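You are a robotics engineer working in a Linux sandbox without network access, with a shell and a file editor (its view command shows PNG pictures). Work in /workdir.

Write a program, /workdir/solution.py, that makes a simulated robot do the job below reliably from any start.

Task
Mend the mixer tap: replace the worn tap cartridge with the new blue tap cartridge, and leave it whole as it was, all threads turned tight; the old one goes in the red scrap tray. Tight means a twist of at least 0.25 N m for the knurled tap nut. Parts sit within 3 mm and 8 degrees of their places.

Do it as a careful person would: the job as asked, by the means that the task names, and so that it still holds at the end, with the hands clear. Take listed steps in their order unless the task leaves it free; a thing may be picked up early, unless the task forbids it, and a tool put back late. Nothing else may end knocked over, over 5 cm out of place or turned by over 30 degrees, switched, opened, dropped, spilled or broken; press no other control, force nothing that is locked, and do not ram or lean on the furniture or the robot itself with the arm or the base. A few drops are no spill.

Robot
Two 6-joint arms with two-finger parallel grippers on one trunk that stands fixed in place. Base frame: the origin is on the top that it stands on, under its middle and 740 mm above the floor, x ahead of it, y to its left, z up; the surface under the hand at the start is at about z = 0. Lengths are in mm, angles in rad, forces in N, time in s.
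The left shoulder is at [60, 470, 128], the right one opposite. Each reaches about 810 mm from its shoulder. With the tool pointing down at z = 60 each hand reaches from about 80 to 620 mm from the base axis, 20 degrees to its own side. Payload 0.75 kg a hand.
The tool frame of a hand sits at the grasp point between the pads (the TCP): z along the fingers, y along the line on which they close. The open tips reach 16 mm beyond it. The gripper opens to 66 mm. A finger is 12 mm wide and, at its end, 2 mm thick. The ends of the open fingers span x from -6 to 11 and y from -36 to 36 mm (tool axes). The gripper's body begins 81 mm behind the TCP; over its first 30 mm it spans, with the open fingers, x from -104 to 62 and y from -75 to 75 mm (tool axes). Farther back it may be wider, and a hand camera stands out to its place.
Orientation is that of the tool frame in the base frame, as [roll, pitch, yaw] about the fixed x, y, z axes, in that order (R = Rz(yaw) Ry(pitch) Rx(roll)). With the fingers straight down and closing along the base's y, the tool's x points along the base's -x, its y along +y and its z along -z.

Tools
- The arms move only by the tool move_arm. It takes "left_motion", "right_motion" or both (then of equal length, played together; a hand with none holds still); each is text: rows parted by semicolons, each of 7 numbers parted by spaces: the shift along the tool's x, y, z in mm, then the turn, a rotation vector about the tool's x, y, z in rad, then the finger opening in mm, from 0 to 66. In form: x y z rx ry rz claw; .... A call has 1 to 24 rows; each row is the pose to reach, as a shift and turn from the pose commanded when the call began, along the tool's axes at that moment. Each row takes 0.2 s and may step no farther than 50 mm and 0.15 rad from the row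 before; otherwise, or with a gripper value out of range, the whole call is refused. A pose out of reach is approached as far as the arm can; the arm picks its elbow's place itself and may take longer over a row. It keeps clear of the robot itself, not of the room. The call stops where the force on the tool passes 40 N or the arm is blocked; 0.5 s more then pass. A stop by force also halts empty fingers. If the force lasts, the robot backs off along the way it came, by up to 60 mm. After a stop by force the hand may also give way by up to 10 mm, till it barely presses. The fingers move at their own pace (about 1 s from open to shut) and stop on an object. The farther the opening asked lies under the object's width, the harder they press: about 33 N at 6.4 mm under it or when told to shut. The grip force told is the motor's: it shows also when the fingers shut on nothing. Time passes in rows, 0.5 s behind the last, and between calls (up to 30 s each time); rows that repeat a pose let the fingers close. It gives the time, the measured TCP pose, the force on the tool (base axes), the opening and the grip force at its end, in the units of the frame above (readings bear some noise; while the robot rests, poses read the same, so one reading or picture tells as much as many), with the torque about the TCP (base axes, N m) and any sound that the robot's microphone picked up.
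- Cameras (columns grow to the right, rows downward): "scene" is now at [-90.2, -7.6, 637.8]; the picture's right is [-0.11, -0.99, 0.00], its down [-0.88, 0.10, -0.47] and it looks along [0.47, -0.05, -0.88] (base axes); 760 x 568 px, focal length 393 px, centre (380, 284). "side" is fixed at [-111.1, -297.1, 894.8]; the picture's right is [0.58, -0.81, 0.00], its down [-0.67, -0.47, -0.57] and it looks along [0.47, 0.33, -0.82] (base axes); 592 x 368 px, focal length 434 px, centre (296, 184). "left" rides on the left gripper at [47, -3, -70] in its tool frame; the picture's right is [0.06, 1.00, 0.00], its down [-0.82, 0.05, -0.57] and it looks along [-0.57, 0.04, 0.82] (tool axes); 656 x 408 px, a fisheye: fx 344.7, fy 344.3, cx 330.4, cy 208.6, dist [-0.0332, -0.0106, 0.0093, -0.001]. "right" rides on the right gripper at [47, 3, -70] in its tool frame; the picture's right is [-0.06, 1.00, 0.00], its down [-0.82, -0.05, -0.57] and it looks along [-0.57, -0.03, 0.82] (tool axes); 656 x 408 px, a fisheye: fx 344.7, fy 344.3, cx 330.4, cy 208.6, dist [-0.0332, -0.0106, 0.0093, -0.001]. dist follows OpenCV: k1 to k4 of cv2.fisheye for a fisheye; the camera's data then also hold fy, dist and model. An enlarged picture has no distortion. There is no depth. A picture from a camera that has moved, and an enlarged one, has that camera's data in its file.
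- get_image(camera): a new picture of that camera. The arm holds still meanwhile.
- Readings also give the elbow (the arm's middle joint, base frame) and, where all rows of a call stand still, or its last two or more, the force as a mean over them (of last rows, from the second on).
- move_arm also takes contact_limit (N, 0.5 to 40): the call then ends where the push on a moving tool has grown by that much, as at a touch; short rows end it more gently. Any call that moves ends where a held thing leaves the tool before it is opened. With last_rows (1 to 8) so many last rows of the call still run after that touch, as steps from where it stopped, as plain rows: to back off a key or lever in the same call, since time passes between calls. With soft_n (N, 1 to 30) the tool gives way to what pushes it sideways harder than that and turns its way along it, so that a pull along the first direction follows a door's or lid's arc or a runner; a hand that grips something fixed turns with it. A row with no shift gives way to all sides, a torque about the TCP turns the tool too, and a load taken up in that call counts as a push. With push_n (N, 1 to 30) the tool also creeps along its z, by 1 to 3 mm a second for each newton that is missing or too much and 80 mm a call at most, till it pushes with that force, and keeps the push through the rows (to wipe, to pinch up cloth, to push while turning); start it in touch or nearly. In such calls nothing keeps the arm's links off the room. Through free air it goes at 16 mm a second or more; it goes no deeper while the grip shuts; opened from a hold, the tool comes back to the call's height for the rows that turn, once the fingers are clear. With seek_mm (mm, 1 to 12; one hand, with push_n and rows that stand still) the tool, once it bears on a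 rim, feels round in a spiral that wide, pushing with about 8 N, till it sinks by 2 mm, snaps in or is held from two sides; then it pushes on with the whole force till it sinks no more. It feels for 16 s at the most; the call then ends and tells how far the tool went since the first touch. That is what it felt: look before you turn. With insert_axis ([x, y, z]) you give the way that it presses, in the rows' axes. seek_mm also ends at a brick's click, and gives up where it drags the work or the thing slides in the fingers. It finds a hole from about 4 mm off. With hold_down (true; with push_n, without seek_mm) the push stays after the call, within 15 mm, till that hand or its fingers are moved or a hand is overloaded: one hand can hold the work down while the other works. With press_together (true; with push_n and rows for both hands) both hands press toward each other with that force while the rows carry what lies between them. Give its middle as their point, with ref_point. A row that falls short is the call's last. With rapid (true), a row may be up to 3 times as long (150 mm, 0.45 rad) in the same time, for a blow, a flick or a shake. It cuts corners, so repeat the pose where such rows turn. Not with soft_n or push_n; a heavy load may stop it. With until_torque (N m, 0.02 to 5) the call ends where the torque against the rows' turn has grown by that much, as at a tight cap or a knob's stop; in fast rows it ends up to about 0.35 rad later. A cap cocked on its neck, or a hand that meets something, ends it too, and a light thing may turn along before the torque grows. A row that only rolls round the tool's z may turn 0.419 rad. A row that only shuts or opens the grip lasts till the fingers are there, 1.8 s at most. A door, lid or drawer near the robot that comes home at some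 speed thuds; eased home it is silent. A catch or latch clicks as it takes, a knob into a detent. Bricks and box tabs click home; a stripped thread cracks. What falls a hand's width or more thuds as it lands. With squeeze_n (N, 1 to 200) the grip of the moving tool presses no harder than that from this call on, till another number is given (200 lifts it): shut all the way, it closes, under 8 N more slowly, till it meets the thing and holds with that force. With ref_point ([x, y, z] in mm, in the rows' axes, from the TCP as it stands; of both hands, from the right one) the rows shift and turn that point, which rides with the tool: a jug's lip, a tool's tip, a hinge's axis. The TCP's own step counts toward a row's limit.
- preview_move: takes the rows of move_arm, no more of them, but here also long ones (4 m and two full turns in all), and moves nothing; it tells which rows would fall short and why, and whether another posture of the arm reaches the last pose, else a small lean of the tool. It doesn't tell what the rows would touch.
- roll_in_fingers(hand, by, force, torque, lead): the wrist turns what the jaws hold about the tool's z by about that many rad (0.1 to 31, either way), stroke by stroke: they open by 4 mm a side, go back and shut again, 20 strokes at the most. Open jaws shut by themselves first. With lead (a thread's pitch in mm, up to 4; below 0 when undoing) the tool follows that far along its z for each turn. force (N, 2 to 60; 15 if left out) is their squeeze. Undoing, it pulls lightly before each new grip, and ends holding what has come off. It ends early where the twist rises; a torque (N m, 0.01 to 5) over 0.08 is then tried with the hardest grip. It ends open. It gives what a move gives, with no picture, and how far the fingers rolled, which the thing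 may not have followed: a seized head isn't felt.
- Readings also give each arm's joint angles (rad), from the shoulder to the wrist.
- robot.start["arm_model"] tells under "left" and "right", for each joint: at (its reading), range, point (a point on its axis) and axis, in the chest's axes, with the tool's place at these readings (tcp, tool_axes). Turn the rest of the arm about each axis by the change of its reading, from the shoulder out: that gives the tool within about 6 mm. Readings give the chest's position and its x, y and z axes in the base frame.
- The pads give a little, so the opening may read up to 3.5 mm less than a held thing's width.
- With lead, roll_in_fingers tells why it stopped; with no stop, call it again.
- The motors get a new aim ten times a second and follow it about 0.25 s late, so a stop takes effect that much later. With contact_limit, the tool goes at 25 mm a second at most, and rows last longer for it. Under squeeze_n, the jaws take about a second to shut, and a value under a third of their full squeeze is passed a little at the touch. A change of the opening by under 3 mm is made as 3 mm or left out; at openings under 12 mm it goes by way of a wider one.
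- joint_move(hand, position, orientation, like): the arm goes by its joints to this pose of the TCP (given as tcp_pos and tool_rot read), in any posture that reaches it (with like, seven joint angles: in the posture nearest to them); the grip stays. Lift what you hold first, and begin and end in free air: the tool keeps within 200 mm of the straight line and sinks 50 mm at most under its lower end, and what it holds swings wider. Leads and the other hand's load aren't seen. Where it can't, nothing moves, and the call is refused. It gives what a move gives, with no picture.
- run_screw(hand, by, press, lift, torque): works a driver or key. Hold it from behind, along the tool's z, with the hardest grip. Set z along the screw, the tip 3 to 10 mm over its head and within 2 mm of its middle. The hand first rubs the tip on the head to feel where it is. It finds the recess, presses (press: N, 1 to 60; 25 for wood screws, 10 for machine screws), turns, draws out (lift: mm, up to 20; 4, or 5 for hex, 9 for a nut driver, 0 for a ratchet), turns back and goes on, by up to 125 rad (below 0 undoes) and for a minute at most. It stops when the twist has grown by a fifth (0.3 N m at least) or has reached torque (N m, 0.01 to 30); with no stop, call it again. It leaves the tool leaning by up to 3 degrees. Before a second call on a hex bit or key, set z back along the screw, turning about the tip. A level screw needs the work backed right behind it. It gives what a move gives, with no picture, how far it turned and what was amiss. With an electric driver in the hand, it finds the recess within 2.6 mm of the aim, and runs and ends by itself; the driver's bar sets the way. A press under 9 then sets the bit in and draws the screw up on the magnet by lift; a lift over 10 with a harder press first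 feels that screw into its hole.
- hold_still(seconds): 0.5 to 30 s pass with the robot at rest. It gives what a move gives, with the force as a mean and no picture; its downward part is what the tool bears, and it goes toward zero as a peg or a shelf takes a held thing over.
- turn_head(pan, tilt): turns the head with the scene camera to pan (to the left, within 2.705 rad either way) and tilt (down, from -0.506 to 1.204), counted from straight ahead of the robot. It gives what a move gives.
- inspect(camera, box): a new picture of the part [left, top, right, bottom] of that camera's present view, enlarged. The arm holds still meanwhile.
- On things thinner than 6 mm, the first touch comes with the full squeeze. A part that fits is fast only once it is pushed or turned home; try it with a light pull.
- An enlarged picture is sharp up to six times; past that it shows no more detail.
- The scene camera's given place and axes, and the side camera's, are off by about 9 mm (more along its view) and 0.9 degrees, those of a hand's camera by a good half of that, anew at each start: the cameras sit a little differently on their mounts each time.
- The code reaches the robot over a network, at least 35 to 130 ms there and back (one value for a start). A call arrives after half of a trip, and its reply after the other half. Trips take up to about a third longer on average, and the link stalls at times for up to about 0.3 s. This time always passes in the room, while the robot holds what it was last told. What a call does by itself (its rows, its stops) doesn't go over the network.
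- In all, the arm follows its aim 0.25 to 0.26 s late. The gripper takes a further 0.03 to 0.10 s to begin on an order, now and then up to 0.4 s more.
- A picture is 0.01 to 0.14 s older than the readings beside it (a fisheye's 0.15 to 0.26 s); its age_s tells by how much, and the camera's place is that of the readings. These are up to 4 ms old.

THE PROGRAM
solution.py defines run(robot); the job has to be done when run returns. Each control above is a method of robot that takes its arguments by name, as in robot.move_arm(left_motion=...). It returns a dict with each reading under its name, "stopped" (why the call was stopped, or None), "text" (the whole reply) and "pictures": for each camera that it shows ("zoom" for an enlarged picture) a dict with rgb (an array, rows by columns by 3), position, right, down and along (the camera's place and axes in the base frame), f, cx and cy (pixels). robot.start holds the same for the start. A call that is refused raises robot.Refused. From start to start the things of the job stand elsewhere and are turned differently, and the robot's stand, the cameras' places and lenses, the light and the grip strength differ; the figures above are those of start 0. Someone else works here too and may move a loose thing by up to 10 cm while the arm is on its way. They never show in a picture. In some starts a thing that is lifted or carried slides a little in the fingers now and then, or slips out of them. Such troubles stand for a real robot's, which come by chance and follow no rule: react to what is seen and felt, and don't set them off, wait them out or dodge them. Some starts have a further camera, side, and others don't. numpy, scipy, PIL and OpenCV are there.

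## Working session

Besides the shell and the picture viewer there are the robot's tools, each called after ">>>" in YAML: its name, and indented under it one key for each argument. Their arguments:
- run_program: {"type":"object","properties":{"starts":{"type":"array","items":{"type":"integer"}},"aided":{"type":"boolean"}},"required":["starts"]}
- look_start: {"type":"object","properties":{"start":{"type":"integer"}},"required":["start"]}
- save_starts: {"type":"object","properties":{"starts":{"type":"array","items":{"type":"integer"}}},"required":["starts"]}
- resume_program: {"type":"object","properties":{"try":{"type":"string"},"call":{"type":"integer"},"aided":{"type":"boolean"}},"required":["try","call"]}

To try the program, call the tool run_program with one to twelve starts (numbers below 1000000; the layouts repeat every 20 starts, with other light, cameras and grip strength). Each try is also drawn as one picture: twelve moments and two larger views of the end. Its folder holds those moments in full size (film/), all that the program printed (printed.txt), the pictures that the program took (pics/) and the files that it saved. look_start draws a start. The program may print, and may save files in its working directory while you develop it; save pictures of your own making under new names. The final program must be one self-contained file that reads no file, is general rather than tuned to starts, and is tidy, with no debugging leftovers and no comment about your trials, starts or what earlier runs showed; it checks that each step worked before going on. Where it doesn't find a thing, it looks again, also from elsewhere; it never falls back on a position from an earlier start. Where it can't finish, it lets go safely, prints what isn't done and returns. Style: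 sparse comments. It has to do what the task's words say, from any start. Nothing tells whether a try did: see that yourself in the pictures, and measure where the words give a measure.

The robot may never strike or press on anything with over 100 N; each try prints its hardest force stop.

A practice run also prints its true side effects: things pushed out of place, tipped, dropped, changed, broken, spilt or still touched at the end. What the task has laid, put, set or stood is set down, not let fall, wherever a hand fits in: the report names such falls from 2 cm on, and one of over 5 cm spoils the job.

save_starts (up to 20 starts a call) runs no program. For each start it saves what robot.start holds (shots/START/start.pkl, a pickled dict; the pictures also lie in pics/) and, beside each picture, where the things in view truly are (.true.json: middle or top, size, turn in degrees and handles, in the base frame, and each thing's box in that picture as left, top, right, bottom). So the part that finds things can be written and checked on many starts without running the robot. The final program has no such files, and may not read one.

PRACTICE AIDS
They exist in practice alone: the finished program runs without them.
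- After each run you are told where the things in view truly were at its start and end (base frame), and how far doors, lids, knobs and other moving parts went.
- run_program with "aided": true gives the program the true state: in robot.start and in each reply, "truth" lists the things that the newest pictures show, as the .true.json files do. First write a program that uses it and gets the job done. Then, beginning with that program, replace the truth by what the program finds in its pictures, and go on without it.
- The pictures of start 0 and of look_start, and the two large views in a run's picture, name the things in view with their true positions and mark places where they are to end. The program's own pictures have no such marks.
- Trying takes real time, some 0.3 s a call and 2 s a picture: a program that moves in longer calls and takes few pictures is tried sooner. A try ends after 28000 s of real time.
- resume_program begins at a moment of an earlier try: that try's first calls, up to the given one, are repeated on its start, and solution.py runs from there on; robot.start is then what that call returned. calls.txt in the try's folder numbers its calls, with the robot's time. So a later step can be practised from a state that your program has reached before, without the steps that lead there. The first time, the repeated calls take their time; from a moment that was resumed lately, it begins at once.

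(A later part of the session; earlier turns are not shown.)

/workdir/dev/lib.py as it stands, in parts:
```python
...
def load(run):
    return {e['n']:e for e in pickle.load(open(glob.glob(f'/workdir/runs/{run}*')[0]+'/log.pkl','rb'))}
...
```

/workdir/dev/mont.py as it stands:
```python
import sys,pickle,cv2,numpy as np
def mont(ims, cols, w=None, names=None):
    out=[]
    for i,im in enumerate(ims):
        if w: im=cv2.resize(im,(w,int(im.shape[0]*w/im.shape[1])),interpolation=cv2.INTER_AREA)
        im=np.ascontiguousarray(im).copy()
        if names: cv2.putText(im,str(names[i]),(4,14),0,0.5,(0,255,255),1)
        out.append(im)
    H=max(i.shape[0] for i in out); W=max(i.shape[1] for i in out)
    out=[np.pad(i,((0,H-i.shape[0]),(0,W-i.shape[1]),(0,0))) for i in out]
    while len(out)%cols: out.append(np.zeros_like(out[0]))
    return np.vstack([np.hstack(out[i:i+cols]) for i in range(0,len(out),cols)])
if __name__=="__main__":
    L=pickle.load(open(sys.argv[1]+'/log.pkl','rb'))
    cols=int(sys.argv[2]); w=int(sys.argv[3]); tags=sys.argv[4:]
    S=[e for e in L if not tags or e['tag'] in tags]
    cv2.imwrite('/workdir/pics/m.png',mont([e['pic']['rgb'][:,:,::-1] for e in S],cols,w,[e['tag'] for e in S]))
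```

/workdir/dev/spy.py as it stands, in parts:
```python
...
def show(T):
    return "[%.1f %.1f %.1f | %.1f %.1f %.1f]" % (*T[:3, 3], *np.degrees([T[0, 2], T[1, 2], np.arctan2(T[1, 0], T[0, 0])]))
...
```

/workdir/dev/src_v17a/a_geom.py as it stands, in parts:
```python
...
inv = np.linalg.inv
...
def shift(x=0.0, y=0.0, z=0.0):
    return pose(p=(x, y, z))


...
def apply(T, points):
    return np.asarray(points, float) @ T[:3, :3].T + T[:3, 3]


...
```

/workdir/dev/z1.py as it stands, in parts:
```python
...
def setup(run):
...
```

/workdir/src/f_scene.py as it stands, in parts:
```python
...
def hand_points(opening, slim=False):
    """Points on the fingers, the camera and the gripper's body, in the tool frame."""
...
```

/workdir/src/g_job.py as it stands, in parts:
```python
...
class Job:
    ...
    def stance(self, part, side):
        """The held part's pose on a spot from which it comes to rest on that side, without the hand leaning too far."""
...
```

```bash
cd /workdir && cat src/c_arm.py src/a_geom.py
```

```text
# ---------------------------------------------------------------- the arm

class Arm:
    """One arm. T is its tool's true pose: the reading, corrected by what its camera has seen."""

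    JOINTS = [0, 1, 3, 4, 5, 6]

    def __init__(self, robot, side):
        self.robot, self.side = robot, side
        model = robot.start["arm_model"][side]
        chest = pose(np.array(robot.start["chest axes"], float).T, robot.start["chest position"])
        self.points = apply(chest, model["point"])[self.JOINTS]
        self.directions = unit(np.array(model["axis"], float)[self.JOINTS]) @ chest[:3, :3].T
        self.zero, self.limits = np.array(model["at"])[self.JOINTS], np.array(model["range"])[self.JOINTS]
        self.shoulder = self.points[1]
        self.mount = self.load = self.held = None
        self.sightings, self.snapped = [], False
        self.errors = np.zeros(10)
        self.note(robot.start)
        self.claw = min(66.0, round(self.width))

    def note(self, reply):
        get = lambda name: reply[f"{self.side}_{name}"]
        self.reply = reply
        read = pose(Rotation.from_euler("xyz", get("tool_rot")).as_matrix(), get("tcp_pos"))
        self.q = np.array(get("joint angles"), float)[self.JOINTS]
        self.force, self.torque = np.array(get("wrist_force")), np.array(get("wrist_torque"))
        self.width = get("grip_width")
        if heard := re.search(r"heard: .*(snap|pop)", reply["text"]):
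            self.snapped = heard[1] == "snap"
        self.read, self.tool = read, inv(self.chain(self.q)[-1]) @ read
        self.T = self.true(self.q, self.tool, self.errors)
        return reply

    def chain(self, q):
        T, out = np.eye(4), []
        for R, point in zip(turn(self.directions * (q - self.zero)[:, None]), self.points):
            T = T @ pose(R, point - R @ point)
            out.append(T)
        return np.array(out)

    def true(self, q, tool, errors):
        return upright(errors[6:9], errors[9]) @ self.chain(q + errors[:6])[-1] @ tool

    def joints(self, T, q):
        """The joint readings, found from q on, at which the tool is truly at T; None if out of reach."""
        T, q = inv(upright(self.errors[6:9], self.errors[9])) @ T, q + self.errors[:6]
        for _ in range(25):
            links = self.chain(q)
            d = gap(links[-1] @ self.tool, T)
            if norm(d * [1, 1, 1, 100, 100, 100]) < 0.02:
                return q - self.errors[:6]
            axes = np.einsum("kij,kj->ki", links[:, :3, :3], self.directions)
            points = np.einsum("kij,kj->ki", links[:, :3, :3], self.points) + links[:, :3, 3]
            step = np.linalg.lstsq(np.c_[np.cross(axes, T[:3, 3] - d[:3] - points), axes].T, d, rcond=None)[0]
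            q = q + step / max(1, abs(step).max() / 0.4)
        return None

    def posture(self, T):
        """The joint readings for the tool at T with the elbow up and the wrist unflipped; None if too near a limit."""
        x, y = T[:2, 3] - self.shoulder[:2]
        bearing = np.arctan2(y, x)
        q = self.joints(T, np.array([bearing, 0.3, 1.2, 0, 1.6, bearing - np.arctan2(-T[0, 1], T[1, 1])]))
        if q is None:
            return None
        q[5] = wrap(q[5])
        spare = np.minimum(q - self.limits[:, 0], self.limits[:, 1] - q)
        return q if q[4] > 0.25 and (spare > [0.1, 0.1, 0.25, 1.3, 0.06, 0.05]).all() else None

    def line(self, goal):
        """Poses on the straight line to the goal, turning the way round that the joints allow."""
        q = self.posture(goal)
        if q is None:
            raise Trouble(f"the {self.side} arm does not reach far enough")
        count = 2 + int(max(norm(gap(self.T, goal)[:2]) / 25, abs(q - self.q).max() / 0.3))
        turned = lambda t: self.true(self.q + t * (q - self.q), self.tool, self.errors)[:3, :3]
        return [pose(turned(t), blend(self.T, goal, t)[:3, 3]) for t in np.linspace(0, 1, count)]

    def eased(self, path):
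        """The poses, tilted back where the wrist does not bend that far."""
        q = self.q
        for T in path:
            for _ in range(20):
                q = q if (found := self.joints(T, q)) is None else found
                if found is None or q[4] < self.limits[4, 1] - 0.05:
                    break
                T = pose(turn(-0.04 * self.chain(q)[4, :3, :3] @ self.directions[4]) @ T[:3, :3], T[:3, 3])
            yield T

    def learn(self, camera, information):
        """Refits the joints' offsets to the camera poses seen so far; the newest counts most."""
        self.sightings = self.sightings[-7:] + [(self.q, self.tool, camera, np.linalg.cholesky(information).T)]
        prior = np.array([0.03] * 6 + [10, 10, 4, 0.02])
        drift = np.array([1.5] * 3 + [0.006] * 3)

        def residuals(errors):
            out = [errors / prior]
            for age, (q, tool, seen, root) in enumerate(self.sightings[::-1]):
                E = inv(seen) @ self.true(q, tool, errors) @ self.mount
                e = np.r_[E[:3, 3], rotvec(E[:3, :3])]
                out.append(e / drift / 2 if age else root @ e)
            return np.concatenate(out)

        self.errors = least_squares(residuals, self.errors, x_scale=prior, max_nfev=8).x
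        self.note(self.reply)

    def motion(self, rows):
        return {f"{self.side}_motion": "; ".join(" ".join(f"{v:.4f}" for v in row) for row in rows)}

    def play(self, rows, **options):
        reply = self.note(self.robot.move_arm(**self.motion(rows), **options))
        if self.load and self.width < max(self.claw + 2, self.held - 5):
            raise Lost(f"the {self.load.name} slipped out of the fingers")
        return reply

    def commands(self, path):
        """The poses to ask for so that the tool truly follows the path, as far as that is in reach."""
        q, out = self.q, []
        for T in path:
            q = self.joints(T, q)
            if q is None:
                break
            out.append(self.chain(q)[-1] @ self.tool)
        return out

    def row(self, E):
        return [*E[:3, 3], *rotvec(E[:3, :3]), self.claw]

    def reaches(self, T):
        """Whether the tool gets there, with a margin, without meeting the robot's own body."""
        inward = pose(p=12 * unit((self.shoulder - T[:3, 3]) * [1, 1, 0]) - 8 * UP)
        path = self.commands([shift(z=max(0, 150 - T[2, 3])) @ P for P in self.line(T)[1:]])
        path += self.commands([inward @ T])
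        path = path[::-1 - len(path) // 20][::-1]
        reply = self.robot.preview_move(**self.motion([self.row(inv(self.read) @ P) for P in path]))
        say("   preview", len(path), reply["text"][:300]) if "every row" not in reply["text"] else 0
        return not re.search(rf" {len(path)} \(row [^;]*body", reply["text"])

    def glide(self, *targets, step=30.0, rest=0, **options):
        """Through the poses in straight lines, easing in and out. False if stopped on the way."""
        corners = [self.T, *targets]
        legs = [max(norm(d[:3]) / step, norm(d[3:]) / 0.125, 1e-6) for d in map(gap, corners, corners[1:])]
        ends = np.r_[0, np.cumsum(legs)]
        ramp = [0.35, 0.7] if ends[-1] > 2.5 else []
        paces = np.array(ramp + [1.0] * int(np.ceil(ends[-1] - 2 * sum(ramp))) + ramp[::-1])
        path = []
        for s in np.cumsum(paces) / paces.sum() * ends[-1]:
            k = min(np.searchsorted(ends, s) - 1, len(legs) - 1)
            path.append(blend(corners[k], corners[k + 1], (s - ends[k]) / legs[k]))
        start, wanted, path = self.read, len(path), self.commands(path)
        whole = len(path) == wanted
        path += path[-1:] * rest
        while path:
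            count = len(path) if len(path) <= 23 else 18
            part, path = path[:count], path[count:]
            reply = self.play([self.row(inv(start) @ T) for T in part], **options)
            start = part[-1]
            if reply["stopped"] or "out of reach" in reply["text"]:
                return False
        return whole

    def roll(self, angle, pace=0.4, **options):
        """Turns the wrist alone; positive is clockwise as seen from above."""
        count = 1 + int(abs(angle) / pace)
        return self.play([[0, 0, 0, 0, 0, angle * (i + 1) / count, self.claw] for i in range(count)], **options)

    def settle(self, target, within=0.8, tries=5):
        for _ in range(tries):
            d = gap(self.T, target)
            if norm(d[:3] * [1, 1, 0.4]) < within and norm(d[3:]) < 0.012 * within:
                return True
            if not self.glide(blend(self.T, target, 1.0 if norm(d[:3]) > 6 else 0.8), step=15):
                return False
        return False

    def descend(self, target, within=0.7):
        """Down in shrinking steps, so that the joints' friction keeps its sense while the aim is corrected."""
        for left in (14, 7, 3, 1):
            if left + 1.5 < apply(inv(self.T), target[:3, 3])[2] and not self.glide(target @ shift(z=-left), step=12):
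                return False
        for _ in range(5):
            E = inv(self.T) @ target
            if norm(E[:2, 3]) < within and -3 < E[2, 3] < 2 and norm(rotvec(E[:3, :3])) < 0.015 * within:
                break
            overshoot, relief = -E[2, 3] * (-3 < E[2, 3] < 0), max(4, E[2, 3] + 1) * (self.force[2] > 10)
            if norm(self.force[:2]) > 16 or not self.glide(target @ shift(z=overshoot - relief)):
                return False
        return True

    def press(self, force, rows, **options):
        way = (inv(self.read) @ self.commands([shift(z=-5) @ self.T])[0])[:3, 3]
        return self.play([self.row(np.eye(4))] * rows, push_n=force, insert_axis=unit(way).tolist(), **options)

    def sink(self, force):
        """Presses down until the tool goes no deeper."""
        for _ in range(6):
            before = self.T
            self.press(force, 6)
            if gap(self.T, before)[2] < 1.5:
                break

    def relax(self):
        """A stop at a touch ends a sideways strain, which would fling the hand aside when it lets go."""
        if norm(self.force[:2]) > 7:
            self.play([self.row(shift(z=z)) for z in (2, 4, 6)], contact_limit=0.5)

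    def fingers(self, opening, rest=0, **options):
        self.claw = opening
        return self.play([[0] * 6 + [opening]] * (1 + rest), **options)

    def picture(self, box):
        view = View(self.robot.inspect(camera=self.side, box=box)["pictures"]["zoom"])
        if self.mount is not None:
            view.T = self.T @ self.mount
        return view

    def calibrate(self):
        view = self.picture([140, 70, 520, 290])
        self.mount = fit_mount(view, inv(self.read) @ view.T, self.width)
        return self.mount is not None


"""Mend the mixer tap: strip it, swap the cartridge, build it up again."""
import collections
import contextlib
import copy
import itertools
import re

import cv2
import numpy as np
from scipy.optimize import least_squares
from scipy.spatial.transform import Rotation

inv = np.linalg.inv
norm = np.linalg.norm
DOWN = np.diag([-1.0, 1.0, -1.0])
UP = np.array([0.0, 0.0, 1.0])


class Trouble(Exception):
    """A step did not work."""


class Lost(Trouble):
    """The part is no longer in the fingers."""


# ---------------------------------------------------------------- geometry

def turn(vector):
    return Rotation.from_rotvec(vector).as_matrix()


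def rotvec(R):
    return Rotation.from_matrix(R).as_rotvec()


def pose(R=np.eye(3), p=(0, 0, 0)):
    T = np.eye(4)
    T[:3, :3], T[:3, 3] = R, p
    return T


def shift(x=0.0, y=0.0, z=0.0):
    return pose(p=(x, y, z))


def nudge(v):
    return pose(turn(v[3:6]), v[:3])


def upright(p, yaw=0.0):
    return pose(turn(yaw * UP), p)


def pitch(angle):
    return pose(turn([0, angle, 0]))


def bank(angle):
    return pose(turn([angle, 0, 0]))


def spin(angle):
    return pose(turn(angle * UP))


def downward(p, yaw=0.0):
    return pose(turn(yaw * UP) @ DOWN, p)


def apply(T, points):
    return np.asarray(points, float) @ T[:3, :3].T + T[:3, 3]


def gap(A, B):
    """Shift and turn from pose A to pose B, in the outer frame's axes."""
    return np.r_[B[:3, 3] - A[:3, 3], rotvec(B[:3, :3] @ A[:3, :3].T)]


def blend(A, B, t):
    d = gap(A, B) * t
    return pose(turn(d[3:]) @ A[:3, :3], A[:3, 3] + d[:3])


def heading(T):
    return np.arctan2(T[1, 0], T[0, 0])


def wrap(a):
    return (a + np.pi) % (2 * np.pi) - np.pi


def unit(v):
    return v / norm(v, axis=-1, keepdims=True)


def block(*ranges):
    return np.stack(np.meshgrid(*[np.linspace(*r) for r in ranges]), -1).reshape(-1, len(ranges))
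```

```bash
cd /workdir && grep -n "" runs/058_start161/log.txt | sed -n '/SCRAP/,$p' | cut -c1-220 | head -70
```

```text
196:SCRAP worn cartridge
197:  #160 t=212.9 r 16 [  83.73  222.6  -140.38    0.04   -0.01   -0.05   30.  ]  p=[303.6, -112.7, 223.2] w=29.7 g=0.0 F=[-0.6, -0.9, 0.8] T=[-0.11, 0.17, 0.05] 
198:  #161 t=213.7 r 1 [ 0.28  0.9   7.49  0.    0.02  0.   30.  ]  p=[302.3, -110.9, 216.9] w=29.7 g=0.1 F=[0.6, 0.9, 2.2] T=[-0.19, 0.05, 0.01] 
199:  #162 pic {'camera': 'right', 'box': [110, 0, 550, 240]}
200:   sight jump [0.65 0.14 1.15]
201:  #163 t=215.0 r 2 [-1.34 -0.81 19.66 -0.    0.01  0.   30.  ]  p=[302.5, -111.6, 197.0] w=29.7 g=0.0 F=[-0.5, 0.8, 2.9] T=[-0.19, 0.02, 0.01] 
202:  #164 t=215.8 r 1 [ 0.01 -0.23  6.9  -0.   -0.01  0.   30.  ]  p=[301.8, -112.2, 186.3] w=29.7 g=0.0 F=[1.7, 2.0, 2.0] T=[-0.08, 0.15, 0.01] 
203:  #165 t=216.6 r 1 [-0.13  0.38  2.13 -0.   -0.01  0.   30.  ]  p=[302.1, -112.0, 184.2] w=29.7 g=0.1 F=[1.8, 2.2, 2.0] T=[-0.11, 0.13, 0.02] 
204:  #166 pic {'camera': 'right', 'box': [110, 0, 550, 240]}
205:   sight jump [-0.86 -0.25 -0.75]
206:  #167 t=217.7 r 1 [-1.12  0.49  5.11 -0.01 -0.    0.   30.  ]  p=[302.3, -111.9, 177.2] w=29.7 g=0.0 F=[2.2, 4.2, 2.5] T=[-0.15, 0.07, -0.03] 
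207:  #168 t=219.5 r 2 [0. 0. 0. 0. 0. 0. 0.]  p=[302.6, -111.8, 175.8] w=7.0 g=30.3 F=[3.4, 4.1, 3.1] T=[-0.17, 0.03, -0.01] 
208:! DROP worn cartridge [0.7 -0.3 190.7 | -0.0 -0.0 -179.7] -0.45
209:  #169 t=223.1 r 13 [  1.73  -0.1  -17.85   0.    -0.45  -0.     0.  ]  p=[302.4, -112.4, 190.3] w=7.0 g=29.8 F=[2.3, 3.8, 0.5] T=[-0.05, 0.09, -0.05] 
210:  #170 t=225.2 r 7 [ -9.85   0.36 -25.86  -0.01   0.45  -0.01   0.  ]  p=[301.4, -112.7, 224.8] w=7.0 g=30.2 F=[-3.6, -5.9, -3.9] T=[0.09, -0.18, -0.02] 
211:  #171 pic {'camera': 'right', 'box': [110, 0, 550, 240]}
212:   sight jump [ 0.43  0.28 -0.47]
213:   in hand worn cartridge [-14.6 1.1 -19.8 | 8.4 -0.7 0.1] 0.68 at [-14.3 1.2 128.7 | 7.7 -1.3 0.5] TRUE c=-12 1 170 foot=127 yaw=1 tilt=8 [0.24, 0.28, 0.68]
214:  #172 t=227.3 r 2 [ -0.72   0.11 -12.13   0.02  -0.14   0.01   0.  ]  p=[303.4, -112.1, 226.2] w=7.0 g=29.5 F=[1.3, 2.7, -0.9] T=[-0.11, 0.16, 0.04] 
215:  #173 pic {'camera': 'scene'}
216:   spot [136.0 36.0 0.0 | 0.0 0.0 -0.1] 358.97887460445554
217:  #174 t=231.1 r 14 [174.52 134.91  99.55   0.02  -0.04   0.02   0.  ]  p=[151.6, 19.8, 166.2] w=0.0 g=20.8 F=[1.0, 3.4, 0.8] T=[-0.12, 0.08, 0.01] heard: thud | stopped in row 11 (right hand): the held thing left th
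218:! RECOVER worn cartridge the worn cartridge slipped out of the fingers [-155.1 135.5 165.6 | 9.8 -0.1 179.7]
219:  #175 t=232.5 r 2 [ 0.  0.  0.  0.  0.  0. 30.]  p=[151.6, 19.9, 166.1] w=29.9 g=0.1 F=[-0.3, 4.1, 1.4] T=[-0.17, 0.06, -0.02] 
220:  #176 t=233.5 r 2 [-0.01 -0.11 -0.09  0.   -0.    0.   30.  ]  p=[151.4, 19.1, 166.7] w=29.9 g=0.1 F=[-1.1, -6.9, -2.5] T=[0.15, -0.02, 0.02] 
221:  #177 t=234.3 r 1 [-0.84 -0.37 -9.96 -0.    0.   -0.   30.  ]  p=[151.4, 18.8, 175.7] w=29.9 g=0.0 F=[-0.1, -2.7, -1.6] T=[0.09, 0.04, 0.04] 
222:  #178 t=238.8 r 19 [-152.11 -416.07  -95.52   -0.1     0.16   -0.02   30.  ]  p=[267.9, -401.8, 298.3] w=29.9 g=0.1 F=[-0.7, -0.2, -3.4] T=[-0.03, -0.15, -0.03] 
223:  #179 t=239.9 r turn_head  {'pan': -0.25, 'tilt': 1.1} p=[267.9, -401.8, 298.6] w=29.9 g=0.0 F=[-0.9, 0.0, -2.6] T=[0.02, -0.22, 0.0] 
224:  #180 t=241.0 r hold_still  {'seconds': 0.5} p=[267.9, -401.8, 298.8] w=29.9 g=0.1 F=[-0.6, 0.1, -2.8] T=[-0.01, -0.18, -0.06] 
225:  #181 pic {'camera': 'scene'}
226:  #182 pic {'camera': 'scene', 'box': [292, 309, 404, 392]}
227:search worn cartridge [96.42 -9.48 20.  ] 0.02 0.17 0.58 [132.8 4.2 0.0 | 0.0 0.0 175.3] TRUE c=92 8 18 foot=0 yaw=-5 tilt=90
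228:  #183 pic {'camera': 'scene', 'box': [284, 317, 396, 401]}
229:search worn cartridge [83.6   7.83 20.  ] 0.02 0.17 0.56 [132.9 4.2 0.0 | 0.0 0.0 175.4] TRUE c=92 8 18 foot=0 yaw=-5 tilt=90
230:  #184 pic {'camera': 'scene', 'box': [338, 283, 448, 365]}
231:search worn cartridge [ 125.44 -105.64   20.  ] 0.02 0.00 0.00 [117.1 -136.2 0.0 | 0.0 0.0 -141.9] TRUE c=92 8 18 foot=0 yaw=-5 tilt=90
232:  #185 t=255.9 r turn_head  {'pan': -0.25, 'tilt': 1.1} p=[267.8, -401.7, 300.5] w=29.9 g=0.1 F=[0.8, -0.1, -1.3] T=[-0.01, -0.08, -0.03] 
233:  #186 t=257.0 r hold_still  {'seconds': 0.5} p=[267.8, -401.7, 300.6] w=29.9 g=0.0 F=[0.6, 0.0, -1.1] T=[-0.03, -0.1, -0.01] 
234:  #187 pic {'camera': 'scene'}
235:  #188 t=258.3 r turn_head  {'pan': -0.25, 'tilt': 1.1} p=[267.8, -401.7, 300.6] w=29.9 g=0.1 F=[0.1, -0.7, -0.1] T=[-0.01, -0.09, 0.01] 
236:  #189 t=259.4 r hold_still  {'seconds': 0.5} p=[267.8, -401.7, 300.7] w=29.9 g=0.2 F=[1.4, 1.1, -1.0] T=[0.01, -0.06, -0.03] 
237:  #190 pic {'camera': 'scene'}
238:! BANKED worn cartridge [22.5 -2.7 24.1 | 0.0 16.9 0.0]
239:  #191 pic {'left_motion': '10.9192 -22.1162 -110.5055 0.0100 -0.0143 0.0100 66.0000; 20.3243 -44.4376 -95.1188 0.0218 -0.0273 0.0193 66.0000; 29.7295 -66.7534 -79.7361 0.0351 -0.0387 0.0279 66.0000; 39.1349 -89.0695
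240:  #192 pic {'left_motion': '10.4303 -22.0884 -33.1667 0.0098 -0.0154 0.0089 66.0000; 20.3237 -44.2323 -21.6654 0.0216 -0.0294 0.0173 66.0000; 30.2167 -66.3813 -10.1518 0.0352 -0.0418 0.0252 66.0000; 40.1095 -88.5302 
241:   grasp left [9.5 18.9 -45.6 | 57.3 0.0 -90.0] 1 1 46.0
242:  #193 t=268.1 l 20 [ 168.49 -383.22  217.23    0.3     0.      0.08   46.  ]  p=[116.4, 26.9, 81.7] w=46.0 g=0.3 F=[-0.4, -0.7, 2.8] T=[0.15, -0.03, -0.06] 
243:  #194 t=268.9 l 1 [ 3.37 -0.65 -1.66  0.01  0.02 -0.   46.  ]  p=[111.2, 26.9, 80.4] w=46.0 g=0.0 F=[-0.1, -1.5, 2.0] T=[0.06, -0.09, -0.05] 
244:  #195 pic {'camera': 'left', 'box': [110, 0, 550, 240]}
245:   on table worn cartridge [122.1 0.9 2.3 | -5.4 0.6 173.0] 0.71 TRUE c=92 8 18 foot=0 yaw=-5 tilt=90
246:  #196 t=272.9 l 2 [16.53 -6.37 16.04  0.01 -0.07  0.06 46.  ]  p=[94.8, 17.8, 69.2] w=46.0 g=0.0 F=[1.0, -0.6, 1.9] T=[0.12, 0.06, 0.02] 
247:  #197 t=273.7 l 1 [ 1.66  0.46  9.27 -0.   -0.    0.01 46.  ]  p=[94.6, 16.6, 60.9] w=46.0 g=0.0 F=[-0.3, 0.1, 2.0] T=[0.13, 0.03, 0.03] 
248:  #198 t=274.6 l 1 [ 1.13 -0.9   5.   -0.    0.    0.   46.  ]  p=[93.3, 15.5, 54.8] w=46.0 g=0.1 F=[-0.1, 0.8, 1.9] T=[0.14, 0.08, 0.05] 
249:  #199 pic {'camera': 'left', 'box': [110, 0, 550, 240]}
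250:   on table worn cartridge [137.6 5.7 -0.9 | -2.2 -0.1 175.5] 0.58 TRUE c=92 8 18 foot=0 yaw=-5 tilt=90
251:  #200 t=276.0 l 2 [-0.15  0.29 18.17  0.   -0.01  0.01 46.  ]  p=[94.0, 12.3, 34.8] w=46.0 g=0.0 F=[-0.1, 3.4, 2.0] T=[0.15, 0.06, 0.04] 
252:  #201 t=276.8 l 1 [-0.42 -2.76  5.12  0.01 -0.01  0.   46.  ]  p=[95.8, 8.1, 30.1] w=46.0 g=0.1 F=[0.3, 3.7, 2.5] T=[0.17, 0.02, -0.03] 
253:  #202 t=277.7 l 1 [ 1.77 -0.44  3.27  0.    0.01 -0.   46.  ]  p=[93.9, 4.6, 28.8] w=46.0 g=0.0 F=[0.0, 1.6, 2.8] T=[0.13, -0.03, -0.01] 
254:  #203 t=278.5 l 1 [ 0.39  2.86  3.05 -0.01  0.01 -0.   46.  ]  p=[92.3, 6.8, 24.9] w=46.0 g=0.0 F=[-0.9, 4.6, 0.4] T=[-0.15, -0.03, -0.02] 
255:  #204 t=279.3 l 1 [-1.88 -0.19  1.12  0.   -0.01 -0.   46.  ]  p=[93.1, 6.5, 24.6] w=46.0 g=0.1 F=[-0.1, 2.6, 2.1] T=[0.13, 0.02, 0.04] 
256:  #205 t=280.1 l 1 [-1.03 -0.14  0.7   0.   -0.    0.   46.  ]  p=[95.6, 5.3, 23.2] w=46.0 g=0.1 F=[0.3, 2.6, 2.4] T=[0.12, 0.03, 0.08] 
257:  #206 t=280.9 l 1 [ 1.5   0.2  -0.01 -0.    0.01  0.   46.  ]  p=[94.4, 5.2, 23.4] w=46.0 g=0.0 F=[-0.8, 0.8, 1.7] T=[0.16, -0.05, -0.02] 
258:  #207 pic {'camera': 'left', 'box': [110, 0, 550, 240]}
259:   on table worn cartridge [138.6 6.9 -0.1 | -2.0 -0.1 175.7] 0.47 TRUE c=92 8 18 foot=0 yaw=-5 tilt=90
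260:  #208 t=282.1 l 1 [-0.67  1.6   0.05 -0.    0.   -0.01 46.  ]  p=[94.2, 5.6, 23.0] w=46.0 g=0.1 F=[0.0, 1.6, 0.9] T=[-0.08, -0.03, -0.04] 
261:  #209 t=282.9 l 1 [-0.95  1.16  0.06  0.    0.   -0.01 46.  ]  p=[96.4, 6.0, 22.7] w=46.0 g=0.0 F=[-0.2, -0.2, 2.0] T=[-0.01, 0.0, -0.02] 
262:  #210 t=283.8 l 1 [ 1.16  0.33 -0.1  -0.   -0.01  0.01 46.  ]  p=[97.1, 6.8, 22.2] w=46.0 g=0.0 F=[0.7, -1.1, 0.2] T=[-0.06, 0.08, 0.04] 
263:  #211 t=284.6 l 1 [ 1.69 -0.67 -0.07  0.   -0.    0.01 46.  ]  p=[94.9, 6.8, 21.8] w=46.0 g=0.0 F=[0.4, -1.8, 0.3] T=[0.12, 0.04, 0.01] 
264:  #212 t=285.4 l 1 [-0.64 -0.52 -3.09  0.    0.    0.   46.  ]  p=[94.6, 7.3, 21.4] w=46.0 g=0.0 F=[-0.3, -0.7, -0.5] T=[-0.14, 0.0, -0.01] 
265:  #213 t=286.8 l 2 [ 0.  0.  0.  0.  0.  0. 20.]  p=[94.5, 7.3, 21.4] w=29.3 g=28.3 F=[1.0, -1.7, -0.3] T=[-0.01, -0.04, -0.04] 
```

```bash
cd /workdir && cat dev/spy.py; cat dev/build.sh; cat dev/final.py
```

```text
# ---- development only
import pickle, json, time, traceback, sys
np.set_printoptions(precision=2, suppress=True, linewidth=250)
_LOGF = None
def say(*a):
    global _LOGF
    if _LOGF is None: _LOGF = open("log.txt", "w")
    print(*a, file=_LOGF, flush=True)
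def show(T):
    return "[%.1f %.1f %.1f | %.1f %.1f %.1f]" % (*T[:3, 3], *np.degrees([T[0, 2], T[1, 2], np.arctan2(T[1, 0], T[0, 0])]))
class Spy:
    KEYS = {"lever": "mixer lever", "dome": "chrome dome", "ring": "hot limit ring", "nut": "knurled tap nut", "worn cartridge": "worn tap cartridge", "blue cartridge": "blue tap cartridge"}
    def __init__(s, robot, replay=()):
        s.r, s.start, s.Refused, s.n, s.job, s.replay = robot, robot.start, robot.Refused, 0, None, list(replay)
        if s.replay: s.start = s.replay.pop(0)
        s.dropped = []
        s.out = open("record.pkl", "wb"); s.keep(dict(s.start))
        s.truth = {t["name"]: t for t in s.start.get("truth") or [] if "centre" in t}
        s.origin = np.array(s.truth["chrome dome"]["centre"]) * [1, 1, 0] if "chrome dome" in s.truth else None
    def keep(s, item):
        pickle.dump(item, s.out); s.out.flush()
    def true(s, part, tap=None):
        t = s.truth.get(s.KEYS[part.name])
        if not t or s.origin is None: return ""
        c = np.array(t["centre"]) - s.origin + (0 if tap is not None or s.job.tap is None else s.job.tap[:3, 3])
        return "TRUE c=%.0f %.0f %.0f foot=%.0f yaw=%.0f tilt=%.0f" % (*c, t["foot_top_z"][0], (t["yaw"] + 270) % 360 - 180, t["tilt"])
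    def meddle(s, kw):
        """Deliberate drops, to practise on."""
        side = "left" if "left_motion" in kw else "right"
        a = getattr(s.job, side)
        if not DROPS or not a.load or len(kw) > 1: return kw
        rows = np.array([r.split() for r in kw[side + "_motion"].split(";")], float)
        if len(rows) < 4 or norm(rows[-1, :3]) < 25 or rows[:, 6].max() > a.held - 3: return kw
        rng = np.random.default_rng(int(abs(sum(s.start["right_tcp_pos"])) * 10) + 1000 * s.n + DROPS.get("seed", 0))
        name = a.load.name
        if s.dropped.count(name) >= 1 or rng.random() > DROPS.get(name.split()[-1], DROPS["all"]): return kw
        s.dropped.append(name)
        k = rng.integers(1, min(len(rows), 14))
        at = a.T @ nudge(rows[k])
        clear = at[2, 3] > 70 and (norm(gap(at, s.job.tap)[:2]) > 30 or at[2, 3] > s.job.top + 60)
        tip = rng.uniform(-0.35, 0.35) * (rng.random() < 0.6) * clear
        if "cartridge" in name and DROPS.get("tip"): tip = rng.choice([-1, 1]) * DROPS["tip"] * clear
        out = rows[:k + 1].copy()
        out[:, 4] += np.clip(tip, -0.02 * (1 + np.arange(k + 1)), 0.02 * (1 + np.arange(k + 1)))
        extra = [out[-1] + [0, 0, 0, 0, (tip - (out[-1, 4] - rows[k, 4])) * t, 0, 0] for t in (0.34, 0.67, 1)] if tip else []
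        out = np.vstack([out] + extra)
        if not tip: out[-1:, 6] = min(66, a.held + 7)
        hold = np.tile(out[-1], (6, 1)); hold[:3, 6] = min(66, a.held + 7); hold[3:, 6] = a.claw
        say("! DROP", name, show(inv(s.job.tap) @ at), round(tip, 2))
        return a.motion(np.vstack([out, hold]))
    def __getattr__(s, name):
        def call(**kw):
            old = bool(s.replay)
            if old:
                e = s.replay.pop(0); r = e["reply"]
                if e["name"] != name: raise RuntimeError(f"replay differs at {s.n + 1}: {e['name']} / {name}")
            else:
                if name == "move_arm": kw = s.meddle(kw)
                r = getattr(s.r, name)(**kw)
            s.n += 1
            for t in r.get("truth") or []:
                if "centre" in t: s.truth[t["name"]] = t
            side = "left" if "left_motion" in kw or kw.get("camera") == "left" else "right"
            a = s.job and getattr(s.job, side)
            s.keep(dict(n=s.n, name=name, kw=kw, reply=dict(r), T=a and a.T, mount=a and a.mount, tap=s.job and s.job.tap, hold=s.job and s.job.hold))
            if "right_tcp_pos" in r:
                extra = [l for l in r["text"].split("\n") if not l.startswith(("left_", "right_", "chest", "head", "time", "right joints", "left joints", "stops so"))]
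                opts = {k: (np.round(v, 2) if k == "insert_axis" else v) for k, v in kw.items() if not k.endswith("motion")}
                mo = kw.get("right_motion") or kw.get("left_motion") or ""
                last = np.array(mo.split(";")[-1].split(), float) if mo else ""
                g = lambda k: r[f"{side}_{k}"]
                say(f"  #{s.n} t={r['time']} {side[0]} {mo.count(';') + 1 if mo else name} {last} {opts or ''} p={g('tcp_pos')} w={g('grip_width')} g={g('grip_force')} F={g('wrist_force')} T={g('wrist_torque')} {' | '.join(extra)}")
            else:
                say(f"  #{s.n} pic {kw}")
            return r
        return call
def records(path):
    out = []
    with open(path, "rb") as f:
        while True:
            try: out.append(pickle.load(f))
            except (EOFError, pickle.UnpicklingError): return out
#!/bin/bash
# dev/build.sh [RUN CALL]
cd /workdir
( cat src/[a-y]_*.py dev/spy.py; if [ -n "$1" ]; then echo "REPLAY = ('$1', $2)"; else echo "REPLAY = None"; fi; echo "DROPS = ${DROPS:-None}"; cat dev/main.py ) > solution.py
python -m py_compile solution.py
# builds the final solution.py: the sources without the development lines
import glob,re
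out=[]
for f in sorted(glob.glob('/workdir/src/[a-y]_*.py')):
    out+=[l for l in open(f) if not re.match(r'\s*say\(',l)]
s=''.join(out).rstrip('\n')+'\n'
assert not re.search(r'\b(say|show|traceback)\(|\.true\(p',s)
open('/workdir/solution.py','w').write(s); compile(s,'s','exec'); print(len(out),'lines')
```

```bash
cd /workdir && sed -n '265,330p' runs/058_start161/log.txt | cut -c1-220; cat dev/main.py; sed -n 1,152p src/d_shape.py
```

```text
  #213 t=286.8 l 2 [ 0.  0.  0.  0.  0.  0. 20.]  p=[94.5, 7.3, 21.4] w=29.3 g=28.3 F=[1.0, -1.7, -0.3] T=[-0.01, -0.04, -0.04] 
  #214 t=288.6 l 6 [ -3.78  -8.62 -28.55  -0.    -0.    -0.    20.  ]  p=[94.4, 11.4, 41.7] w=29.3 g=27.3 F=[-0.9, 0.0, -5.1] T=[-0.12, -0.04, -0.04] 
  #215 pic {'camera': 'left', 'box': [110, 0, 550, 240]}
   in hand worn cartridge [26.1 -0.1 67.1 | -57.2 -0.0 101.3] 0.67 at [-170.3 119.7 35.2 | -57.0 5.7 153.5] TRUE c=-215 122 38 foot=20 yaw=-5 tilt=90 [0.67]
  #216 pic {'camera': 'scene'}
! RECOVER worn cartridge there is no room for the worn cartridge [-26.5 -303.3 295.0 | -0.8 0.5 -179.8]
  #217 pic {'camera': 'scene'}
! RECOVER worn cartridge there is no room for the worn cartridge [-26.5 -303.3 295.0 | -0.8 0.5 -179.8]
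  #218 pic {'camera': 'scene'}
! RECOVER worn cartridge there is no room for the worn cartridge [-26.5 -303.3 295.0 | -0.8 0.5 -179.8]
  #219 pic {'camera': 'scene'}
! RECOVER worn cartridge there is no room for the worn cartridge [-26.5 -303.3 295.0 | -0.8 0.5 -179.8]
  #220 pic {'camera': 'scene'}
! RECOVER worn cartridge there is no room for the worn cartridge [-26.5 -303.3 295.0 | -0.8 0.5 -179.8]
  #221 pic {'camera': 'scene'}
  #222 pic {'camera': 'scene'}
  #223 t=311.9 l 22 [-134.48  343.66 -354.4    -0.34    0.04   -0.14   20.  ]  p=[260.9, 424.4, 298.7] w=29.3 g=27.5 F=[-2.3, 0.4, -4.1] T=[0.01, -0.19, 0.02] 
def run(robot):
    replay = ()
    if REPLAY:
        import glob
        replay = records(glob.glob(f"/workdir/runs/{REPLAY[0]}*")[0] + "/record.pkl")[:REPLAY[1] + 1]
    spy = Spy(robot, replay)
    try:
        spy.job = Job(spy)
        if DROPS and DROPS.get("spun"):
            job, fetch, seen = spy.job, spy.job.fetch, set()
            def forced(arm, part):
                if part.name in ("ring", "dome") and part.name not in seen and part.spot is not None:
                    seen.add(part.name)
                    n = (int(abs(sum(spy.start["right_tcp_pos"])) * 10) + len(part.name)) % 3
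                    ways = job.ways
                    def once(p, spot, *a):
                        for w in ways(p, spot, *a):
                            if job.fetched or abs(wrap(heading(w.spot) - heading(spot))) > 0.3 + 0.52 * n:
                                job.fetched = True
                                yield w
                    job.ways, job.fetched = once, False
                    try: return fetch(arm, part)
                    finally: del job.ways
                return fetch(arm, part)
            job.fetch = forced
        if DROPS and DROPS.get("bank"):
            job2, ways2, done = spy.job, spy.job.ways, set()
            def banked(p, spot, side, arms, cramped=False):
                if side == 1 and p.shape is not LEVER and len(arms) == 2 and p.name not in done:
                    if not cramped: return
                    for w in ways2(p, spot, side, arms, True):
                        if abs(w.grasp[2, 1]) > 0.2:
                            done.add(p.name); say("! BANKED", p.name, show(w.grasp)); yield w
                yield from ways2(p, spot, side, arms, cramped)
            job2.ways = banked
        spy.job.mend()
        print("calls", spy.n)
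    except Exception:
        say(traceback.format_exc()); print(traceback.format_exc()[-600:])
# ---------------------------------------------------------------- the parts' shapes

class Shape:
    """A turned profile of (radius, z) corners, and bars between two ends of (x, half width, low z, high z)."""

    def __init__(self, profile=(), bars=(), dots=(), marks=()):
        self.profile = np.reshape(profile, (-1, 2)).astype(float)
        self.bars = np.reshape(bars, (-1, 2, 4)).astype(float)
        self.solid = np.zeros((900, 400), np.uint8)
        if len(profile):
            cv2.fillPoly(self.solid, [np.round(self.profile * 10).astype(np.int32)], 1)
            self.solid = cv2.erode(self.solid, np.ones((3, 3)), borderType=cv2.BORDER_REFLECT)
            self.solid[:2] = 0
        lines = [self.line(a, b) for a, b in zip(marks, np.roll(marks, 1, 0))]
        for r, *middle in [(r, 0, 0, z) for r, z in self.profile if r > 0] + list(dots):
            a = np.linspace(0, 2 * np.pi, int(3 * r + 12), endpoint=False)
            radial = np.stack([np.cos(a), np.sin(a), 0 * a], 1)
            lines.append(np.c_[r * radial + middle, np.cross(UP, radial)])
        for bar in self.bars:
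            a, b = np.array([[[x, w, low], [x, w, high], [x, -w, high], [x, -w, low]] for x, w, low, high in bar])
            for k in range(4):
                lines += [self.line(a[k], b[k]), self.line(a[k - 1], a[k]), self.line(b[k - 1], b[k])]
        self.lines = np.vstack(lines)
        self.place(np.eye(4))

    def place(self, frame):
        self.frame, self.points = frame, apply(frame, self.lines[:, :3])
        self.height, self.radius = self.points[:, 2].max(), norm(self.points[:, :2], axis=1).max()
        self.middle = 0.8 * self.height * UP
        self.size = norm(self.points - self.middle, axis=1).max()

    def resting(self, tipped):
        other = copy.copy(self)
        other.place(shift(z=-apply(tipped, self.points)[:, 2].min()) @ tipped)
        return other

    @staticmethod
    def line(a, b):
        count = max(1, int(norm(b - a) / 1.5))
        t = (np.arange(count)[:, None] + 0.5) / count
        return np.c_[a + t * (b - a), np.tile(unit(b - a), (count, 1))]

    def contains(self, points):
        r, z = np.hypot(points[..., 0], points[..., 1]), points[..., 2]
        out = self.solid[np.clip(z * 10 + 0.5, 0, 899).astype(int), np.clip(r * 10 + 0.5, 0, 399).astype(int)] > 0
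        for a, b in self.bars:
            t = (points[..., 0] - a[0]) / (b[0] - a[0])
            w, low, high = (a[k] + t * (b[k] - a[k]) for k in (1, 2, 3))
            out |= (abs(t - 0.5) < 0.499) & (abs(points[..., 1]) < w - 0.05) & (z > low + 0.05) & (z < high - 0.05)
        return out

    def edges(self, eye):
        lines, eye = [self.lines], apply(inv(self.frame), eye)
        for (r, z), (r2, z2) in zip(self.profile, self.profile[1:]):
            if 0 < r == r2 < norm(eye[:2]) and z2 > z + 3:
                for side in (-1, 1):
                    p = turn(side * np.arccos(r / norm(eye[:2])) * UP) @ (r * unit(eye * [1, 1, 0]))
                    lines.append(self.line(p + z * UP, p + z2 * UP))
        lines = np.vstack(lines)
        rays = lines[:, None, :3] + unit(eye - lines[:, None, :3]) * np.arange(0.4, 100, 0.8)[:, None]
        lines = lines[~self.contains(rays).any(1)]
        across = unit(lines[:, :3] - eye) @ np.linalg.svd(eye[None])[2][1:].T * norm(eye)
        lines = lines[np.sort(np.unique(np.round(across / 1.8), axis=0, return_index=True)[1])]
        return apply(self.frame, lines[:, :3]), lines[:, 3:] @ self.frame[:3, :3].T


def crossings(view, T, P, D):
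    uv = view.pix(apply(T, P))
    d = view.pix(apply(T, P + 0.2 * D)) - uv
    return uv, np.stack([d[:, 1], -d[:, 0]], 1) / np.maximum(norm(d, axis=1, keepdims=True), 1e-6)


def slope(image, uv, n, step):
    return norm(sample(image, uv + step * n) - sample(image, uv - step * n), axis=-1)


def best_guess(view, shape, guesses, blur):
    """Of poses that differ little, the one whose edges fall best on the picture's, and its score."""
    guesses = inv(view.T) @ np.array(guesses)
    P, D = shape.edges(inv(guesses[len(guesses) // 2])[:3, 3])
    P, D = P[::1 + len(P) // 150], D[::1 + len(P) // 150]
    image, scores = cv2.GaussianBlur(view.log, (0, 0), blur), []
    for batch in np.array_split(guesses, 1 + len(guesses) // 1000):
        R, t = batch[:, :3, :3].transpose(0, 2, 1), batch[:, None, :3, 3]
        uv, ahead = view.pix(P @ R + t), view.pix((P + 0.2 * D) @ R + t)
        d = unit(ahead - uv + 1e-9)
        across, along = (np.minimum(slope(image, uv, n, blur), 0.3) for n in (d[..., ::-1] * [1, -1], d))
        scores += list(((across - along) * view.shows(uv) * sample(view.fresh, uv)).mean(1))
    return view.T @ guesses[np.argmax(scores)], max(scores)


def fit_shape(view, shape, guess, prior, spread, reaches=(5, 3, 2, 1.5)):
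    """Refines a pose on the picture's edges. spread: how far it may differ from the prior, in its own axes."""
    X = guess
    for reach in reaches:
        T = inv(view.T) @ X
        P, D = shape.edges(inv(T)[:3, 3])
        uv, n = crossings(view, T, P, D)
        steps = np.arange(-reach - 1.5, reach + 1.6, 0.5)
        v = profiles(view.log, uv, n, steps)
        rise = norm(v[:, 4:] - v[:, :-4], axis=-1)
        before, here, after = rise[:, :-2], rise[:, 1:-1], rise[:, 2:]
        merit = (here >= before) * (here > after) * np.minimum(here, 0.4) * np.exp(-(steps[3:-3] / reach) ** 2)
        i, k = np.arange(len(P)), merit.argmax(1)
        part = (after - before)[i, k] / np.maximum(2 * here - before - after, 1e-6)[i, k]
        seen = uv + (steps[3:-3][k] + 0.25 * np.clip(part, -1, 1))[:, None] * n
        shown = view.shows(uv, 5)
        ok = shown & (merit[i, k] > 0) & (here[i, k] > 0.09) & (sample(view.fresh, uv[None])[0] > 0.5)

        def residuals(x):
            E = inv(prior) @ X @ nudge(x)
            off = np.r_[E[:3, 3], rotvec(E[:3, :3])] / spread
            return np.r_[((view.pix(apply(T @ nudge(x), P)) - seen) * n).sum(1)[ok], off * (1 + abs(off))]

        fit = solve(residuals, soft=0.5)
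        X = X @ nudge(fit.x)
    return X, (abs(fit.fun[:-6]) < 0.8).sum() / max(shown.sum(), 40)


def around(T, centre, span, step):
    ranges = [np.linspace(-a, a, 2 * int(round(a / b)) + 1) * (a >= b / 2) for a, b in zip(span, step)]
    grid = np.stack(np.meshgrid(*ranges), -1).reshape(-1, 6)
    E = np.tile(np.eye(4), (len(grid), 1, 1))
    E[:, :3, :3] = turn(grid[:, 3:])
    E[:, :3, 3] = grid[:, :3] + centre - E[:, :3, :3] @ centre
    return T @ E


def scan(view, shape, X, span, size, limit=np.inf):
    step = np.array([1, 1, 1, 1 / shape.size, 1 / shape.size, 1 / shape.radius])
    scale = view.f / norm(apply(X, shape.middle) - view.T[:3, 3])
    poses = around(X, shape.middle, np.minimum(span, limit * step), size * step)
    return best_guess(view, shape, poses, max(1.0, 0.45 * size * scale))


def best(fits):
    return max(fits, key=lambda fit: fit[1])


def fit_part(view, shape, colour, guess, span, spread):
    """A part's pose within span of the guess and how well it fits, from 0 to 1."""
    spread, rough = np.array(spread, float), scan(view, shape, guess, span, 3.5)[0]
    starts = [guess] + [scan(view, shape, X, span, 1.2, 3.5)[0] for X in (guess, rough)]
    X, quality = best(fit_shape(view, shape, X, guess, spread) for X in starts)
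    if span[5]:
        turned = best_guess(view, shape, [X @ spin(a) for a in np.linspace(-0.4, 0.4, 41)], 1.5)[0]
        X, quality = best([(X, quality), fit_shape(view, shape, turned, guess, spread, (2, 1.5))])
    inside = view.covered(apply(X, shape.points))
    least = 0.03 if colour == "grey" else 0.15  # chrome mostly mirrors what is round it
    return X, quality * (inside.any() and view.mask(colour)[inside].mean() > least)
```

```bash
cd /workdir && cat dev/lib.py; cat > dev/z2.py <<'EOF'
exec(open('/workdir/dev/z1.py').read().split("if __name__")[0])
job,spots=setup('057_start146')
R=[]
with open(glob.glob('/workdir/runs/058_start161*')[0]+'/record.pkl','rb') as h:
    while True:
        try:
            e=pickle.load(h)
        except EOFError: break
        if e.get('n')==216: hold=e['hold']; break
part=job.worn; job.hold=hold
print(show(part.grasp@hold))
for side in (1,0):
    st=job.stance(part,side); grasp=st@inv(hold)
    print(side,'grasp',show(grasp))
    for op in (66,45,30):
        print(op, apply(shift(z=4)@grasp,hand_points(op))[:,2].min())
EOF
python dev/z2.py
```

```text
import sys,pickle,glob,json,time
exec("".join(open(f).read() for f in sorted(glob.glob('/workdir/src/[a-y]_*.py'))))
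np.set_printoptions(precision=2, suppress=True, linewidth=220)
sys.path.insert(0,'/workdir/dev')
from mont import mont
def load(run):
    return {e['n']:e for e in pickle.load(open(glob.glob(f'/workdir/runs/{run}*')[0]+'/log.pkl','rb'))}
def truth(e,name):
    for t in e['truth'] or []:
        if name in t['name'] and 'centre' in t: return t
def save(ims,cols=3,w=None,names=None,path='/workdir/pics/m.png'):
    cv2.imwrite(path,mont([np.clip(i,0,255).astype(np.uint8)[:,:,::-1] for i in ims],cols,w,names))
def dots(im,uv,col=(0,255,255),r=1):
    for p in np.reshape(uv,(-1,2)):
        if np.isfinite(p).all() and abs(p).max()<5000: cv2.circle(im,(int(p[0]*16),int(p[1]*16)),int(r*16),col,-1,cv2.LINE_AA,4)
import itertools
def grid(T,**ax):
    keys='x y z rx ry rz'.split(); out=[]
    for c in itertools.product(*[ax.get(k,[0]) for k in keys]): out.append(T@nudge(np.array(c,float)))
    return out
def vw(e):
    v=View(e['pic']); 
    if e['cam']!='scene': v.T=e['T']@e['mount']
    return v
def draw(v,shape,X,zoom=1):
    im=v.rgb.astype(np.uint8).copy(); P,D=shape.edges((inv(X)@v.T)[:3,3]); uv=v.project(apply(X,P))
    c=(uv.min(0)+uv.max(0))/2; h=max(uv.max(0)-uv.min(0))/2*1.15; s=328/h
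    im=cv2.warpAffine(im,np.array([[s,0,328-s*c[0]],[0,s,328-s*c[1]]]),(656,656),flags=cv2.INTER_CUBIC)
    dots(im,(uv-c)*s+328,(0,255,255),1.2); return im
def measure(build,p0,items,free,rounds=4,spread=np.array([9,9,9,.02,.02,.02])):
    p=dict(p0); Xs=[X for v,X in items]
    for it in range(rounds):
        sh=build(**p); obs=[]
        for i,(v,X0) in enumerate(items):
            Xs[i],q=fit_shape(v,sh,Xs[i],X0,spread,reaches=(4,2.5) if it<2 else (2.5,2)); obs.append((fit_shape.last,q))
        # sensitivities of the edge points by nearest correspondence
        rows=[];rhs=[]
        shs={k:build(**{**p,k:p[k]+0.02}) for k in free}
        for i,(v,X0) in enumerate(items):
            (P,seen,n,res),q=obs[i]; T=inv(v.T)@Xs[i]
            idx=np.array([np.argmin(norm(sh.lines[:,:3]-a,axis=1)) for a in P]); on=norm(sh.lines[idx,:3]-P,axis=1)<1e-6
            f=lambda Q,T=T:((v.pix(apply(T,Q))-seen)*n).sum(1)
            r0=f(P); J=np.zeros((len(P),len(free)+6*len(items)))
            for j,k in enumerate(free):
                if len(shs[k].lines)==len(sh.lines): J[:,j]=(f(P+shs[k].lines[idx,:3]-sh.lines[idx,:3])-r0)/0.02
            for j in range(6): J[:,len(free)+6*i+j]=(f(P,T@nudge(np.eye(6)[j]*1e-4))-r0)/1e-4
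            w=on/np.sqrt(1+(r0/1.0)**2)
            rows.append(J*w[:,None]); rhs.append(-r0*w)
            Jp=np.zeros((6,J.shape[1])); Jp[:,len(free)+6*i:len(free)+6*i+6]=np.diag(1/spread); rows.append(Jp); E=inv(X0)@Xs[i]; rhs.append(-np.r_[E[:3,3],rotvec(E[:3,:3])]/spread)
        rows.append(np.eye(len(free),rows[0].shape[1])); rhs.append(np.zeros(len(free)))
        d=np.linalg.lstsq(np.vstack(rows),np.concatenate(rhs),rcond=None)[0]
        for j,k in enumerate(free): p[k]+=d[j]
        for i in range(len(items)): Xs[i]=Xs[i]@nudge(d[len(free)+6*i:][:6])
    print({k:round(float(x),2) for k,x in p.items()},[round(o[1],2) for o in obs])
    return build(**p),Xs
def start(e,name,sh,h,rng=6,ry=[0]):
    v=vw(e); t=truth(e,name); X=upright(np.array(t['centre'])-[0,0,h/2])
    a=np.arange(-rng,rng+.1,1.)
    X2=best_guess(v,sh,grid(X,x=a,y=a,z=np.arange(-4,4.1,2),ry=ry),2.0)
    return v,X2
tap=upright([350,-150,0])
def seen(e,sp=False):
    v=View(e['pic']); g=fit_board(v,inv(tap)@e['T']@e['mount'],8,sp)
    if g is None: return None
    v.T=g[0]; return v
def shot(s):
    st=pickle.load(open(f'/workdir/shots/{s}/start.pkl','rb'))
    T={}
    for f in glob.glob(f'/workdir/shots/{s}/pics/*.true.json'):
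        tr=json.load(open(f)); tr=tr if isinstance(tr,list) else tr['things']
        for t in tr:
            if 'centre' in t: T[t['name']]=t
    return st,T
def classes(v):
    im=np.zeros_like(v.rgb)
    for k,c in dict(mat=(0,110,0),red=(255,0,0),blue=(0,0,255),brass=(255,255,0),wood=(170,100,40),grey=(200,200,200)).items(): im[v.mask(k)>0]=c
    return im

def rec(run):
    out=[]
    with open(glob.glob(f'/workdir/runs/{run}*')[0]+'/record.pkl','rb') as f:
        while True:
            try: out.append(pickle.load(f))
            except (EOFError,pickle.UnpicklingError): return out
def rv(e):
    p=e['reply']['pictures']; v=View(p.get('zoom') or p['scene'])
    if e['kw'].get('camera') not in ('scene',None): v.T=e['T']@e['mount']
    return vTraceback (most recent call last):
  File "/workdir/dev/z2.py", line 11, in <module>
    print(show(part.grasp@hold))
          ^^^^
NameError: name 'show' is not defined. Did you mean: 'shot'?
```

```bash
cd /workdir && sed -i '1a show=lambda T:"[%.1f %.1f %.1f | %.1f %.1f %.1f]" % (*T[:3, 3], *np.degrees([T[0, 2], T[1, 2], np.arctan2(T[1, 0], T[0, 0])]))' dev/z2.py && python dev/z2.py
```

```text
[26.1 -0.1 67.1 | -57.2 -0.0 101.3]
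1 grasp [23.9 -1.4 19.9 | -3.2 15.6 0.9]
66 -1.4973586565687889
45 1.3597821412081679
30 3.4005969967631344
0 grasp [12.2 3.3 31.2 | 38.8 11.0 15.8]
66 19.601314461493335
45 19.601314461493335
30 19.601314461493335
```

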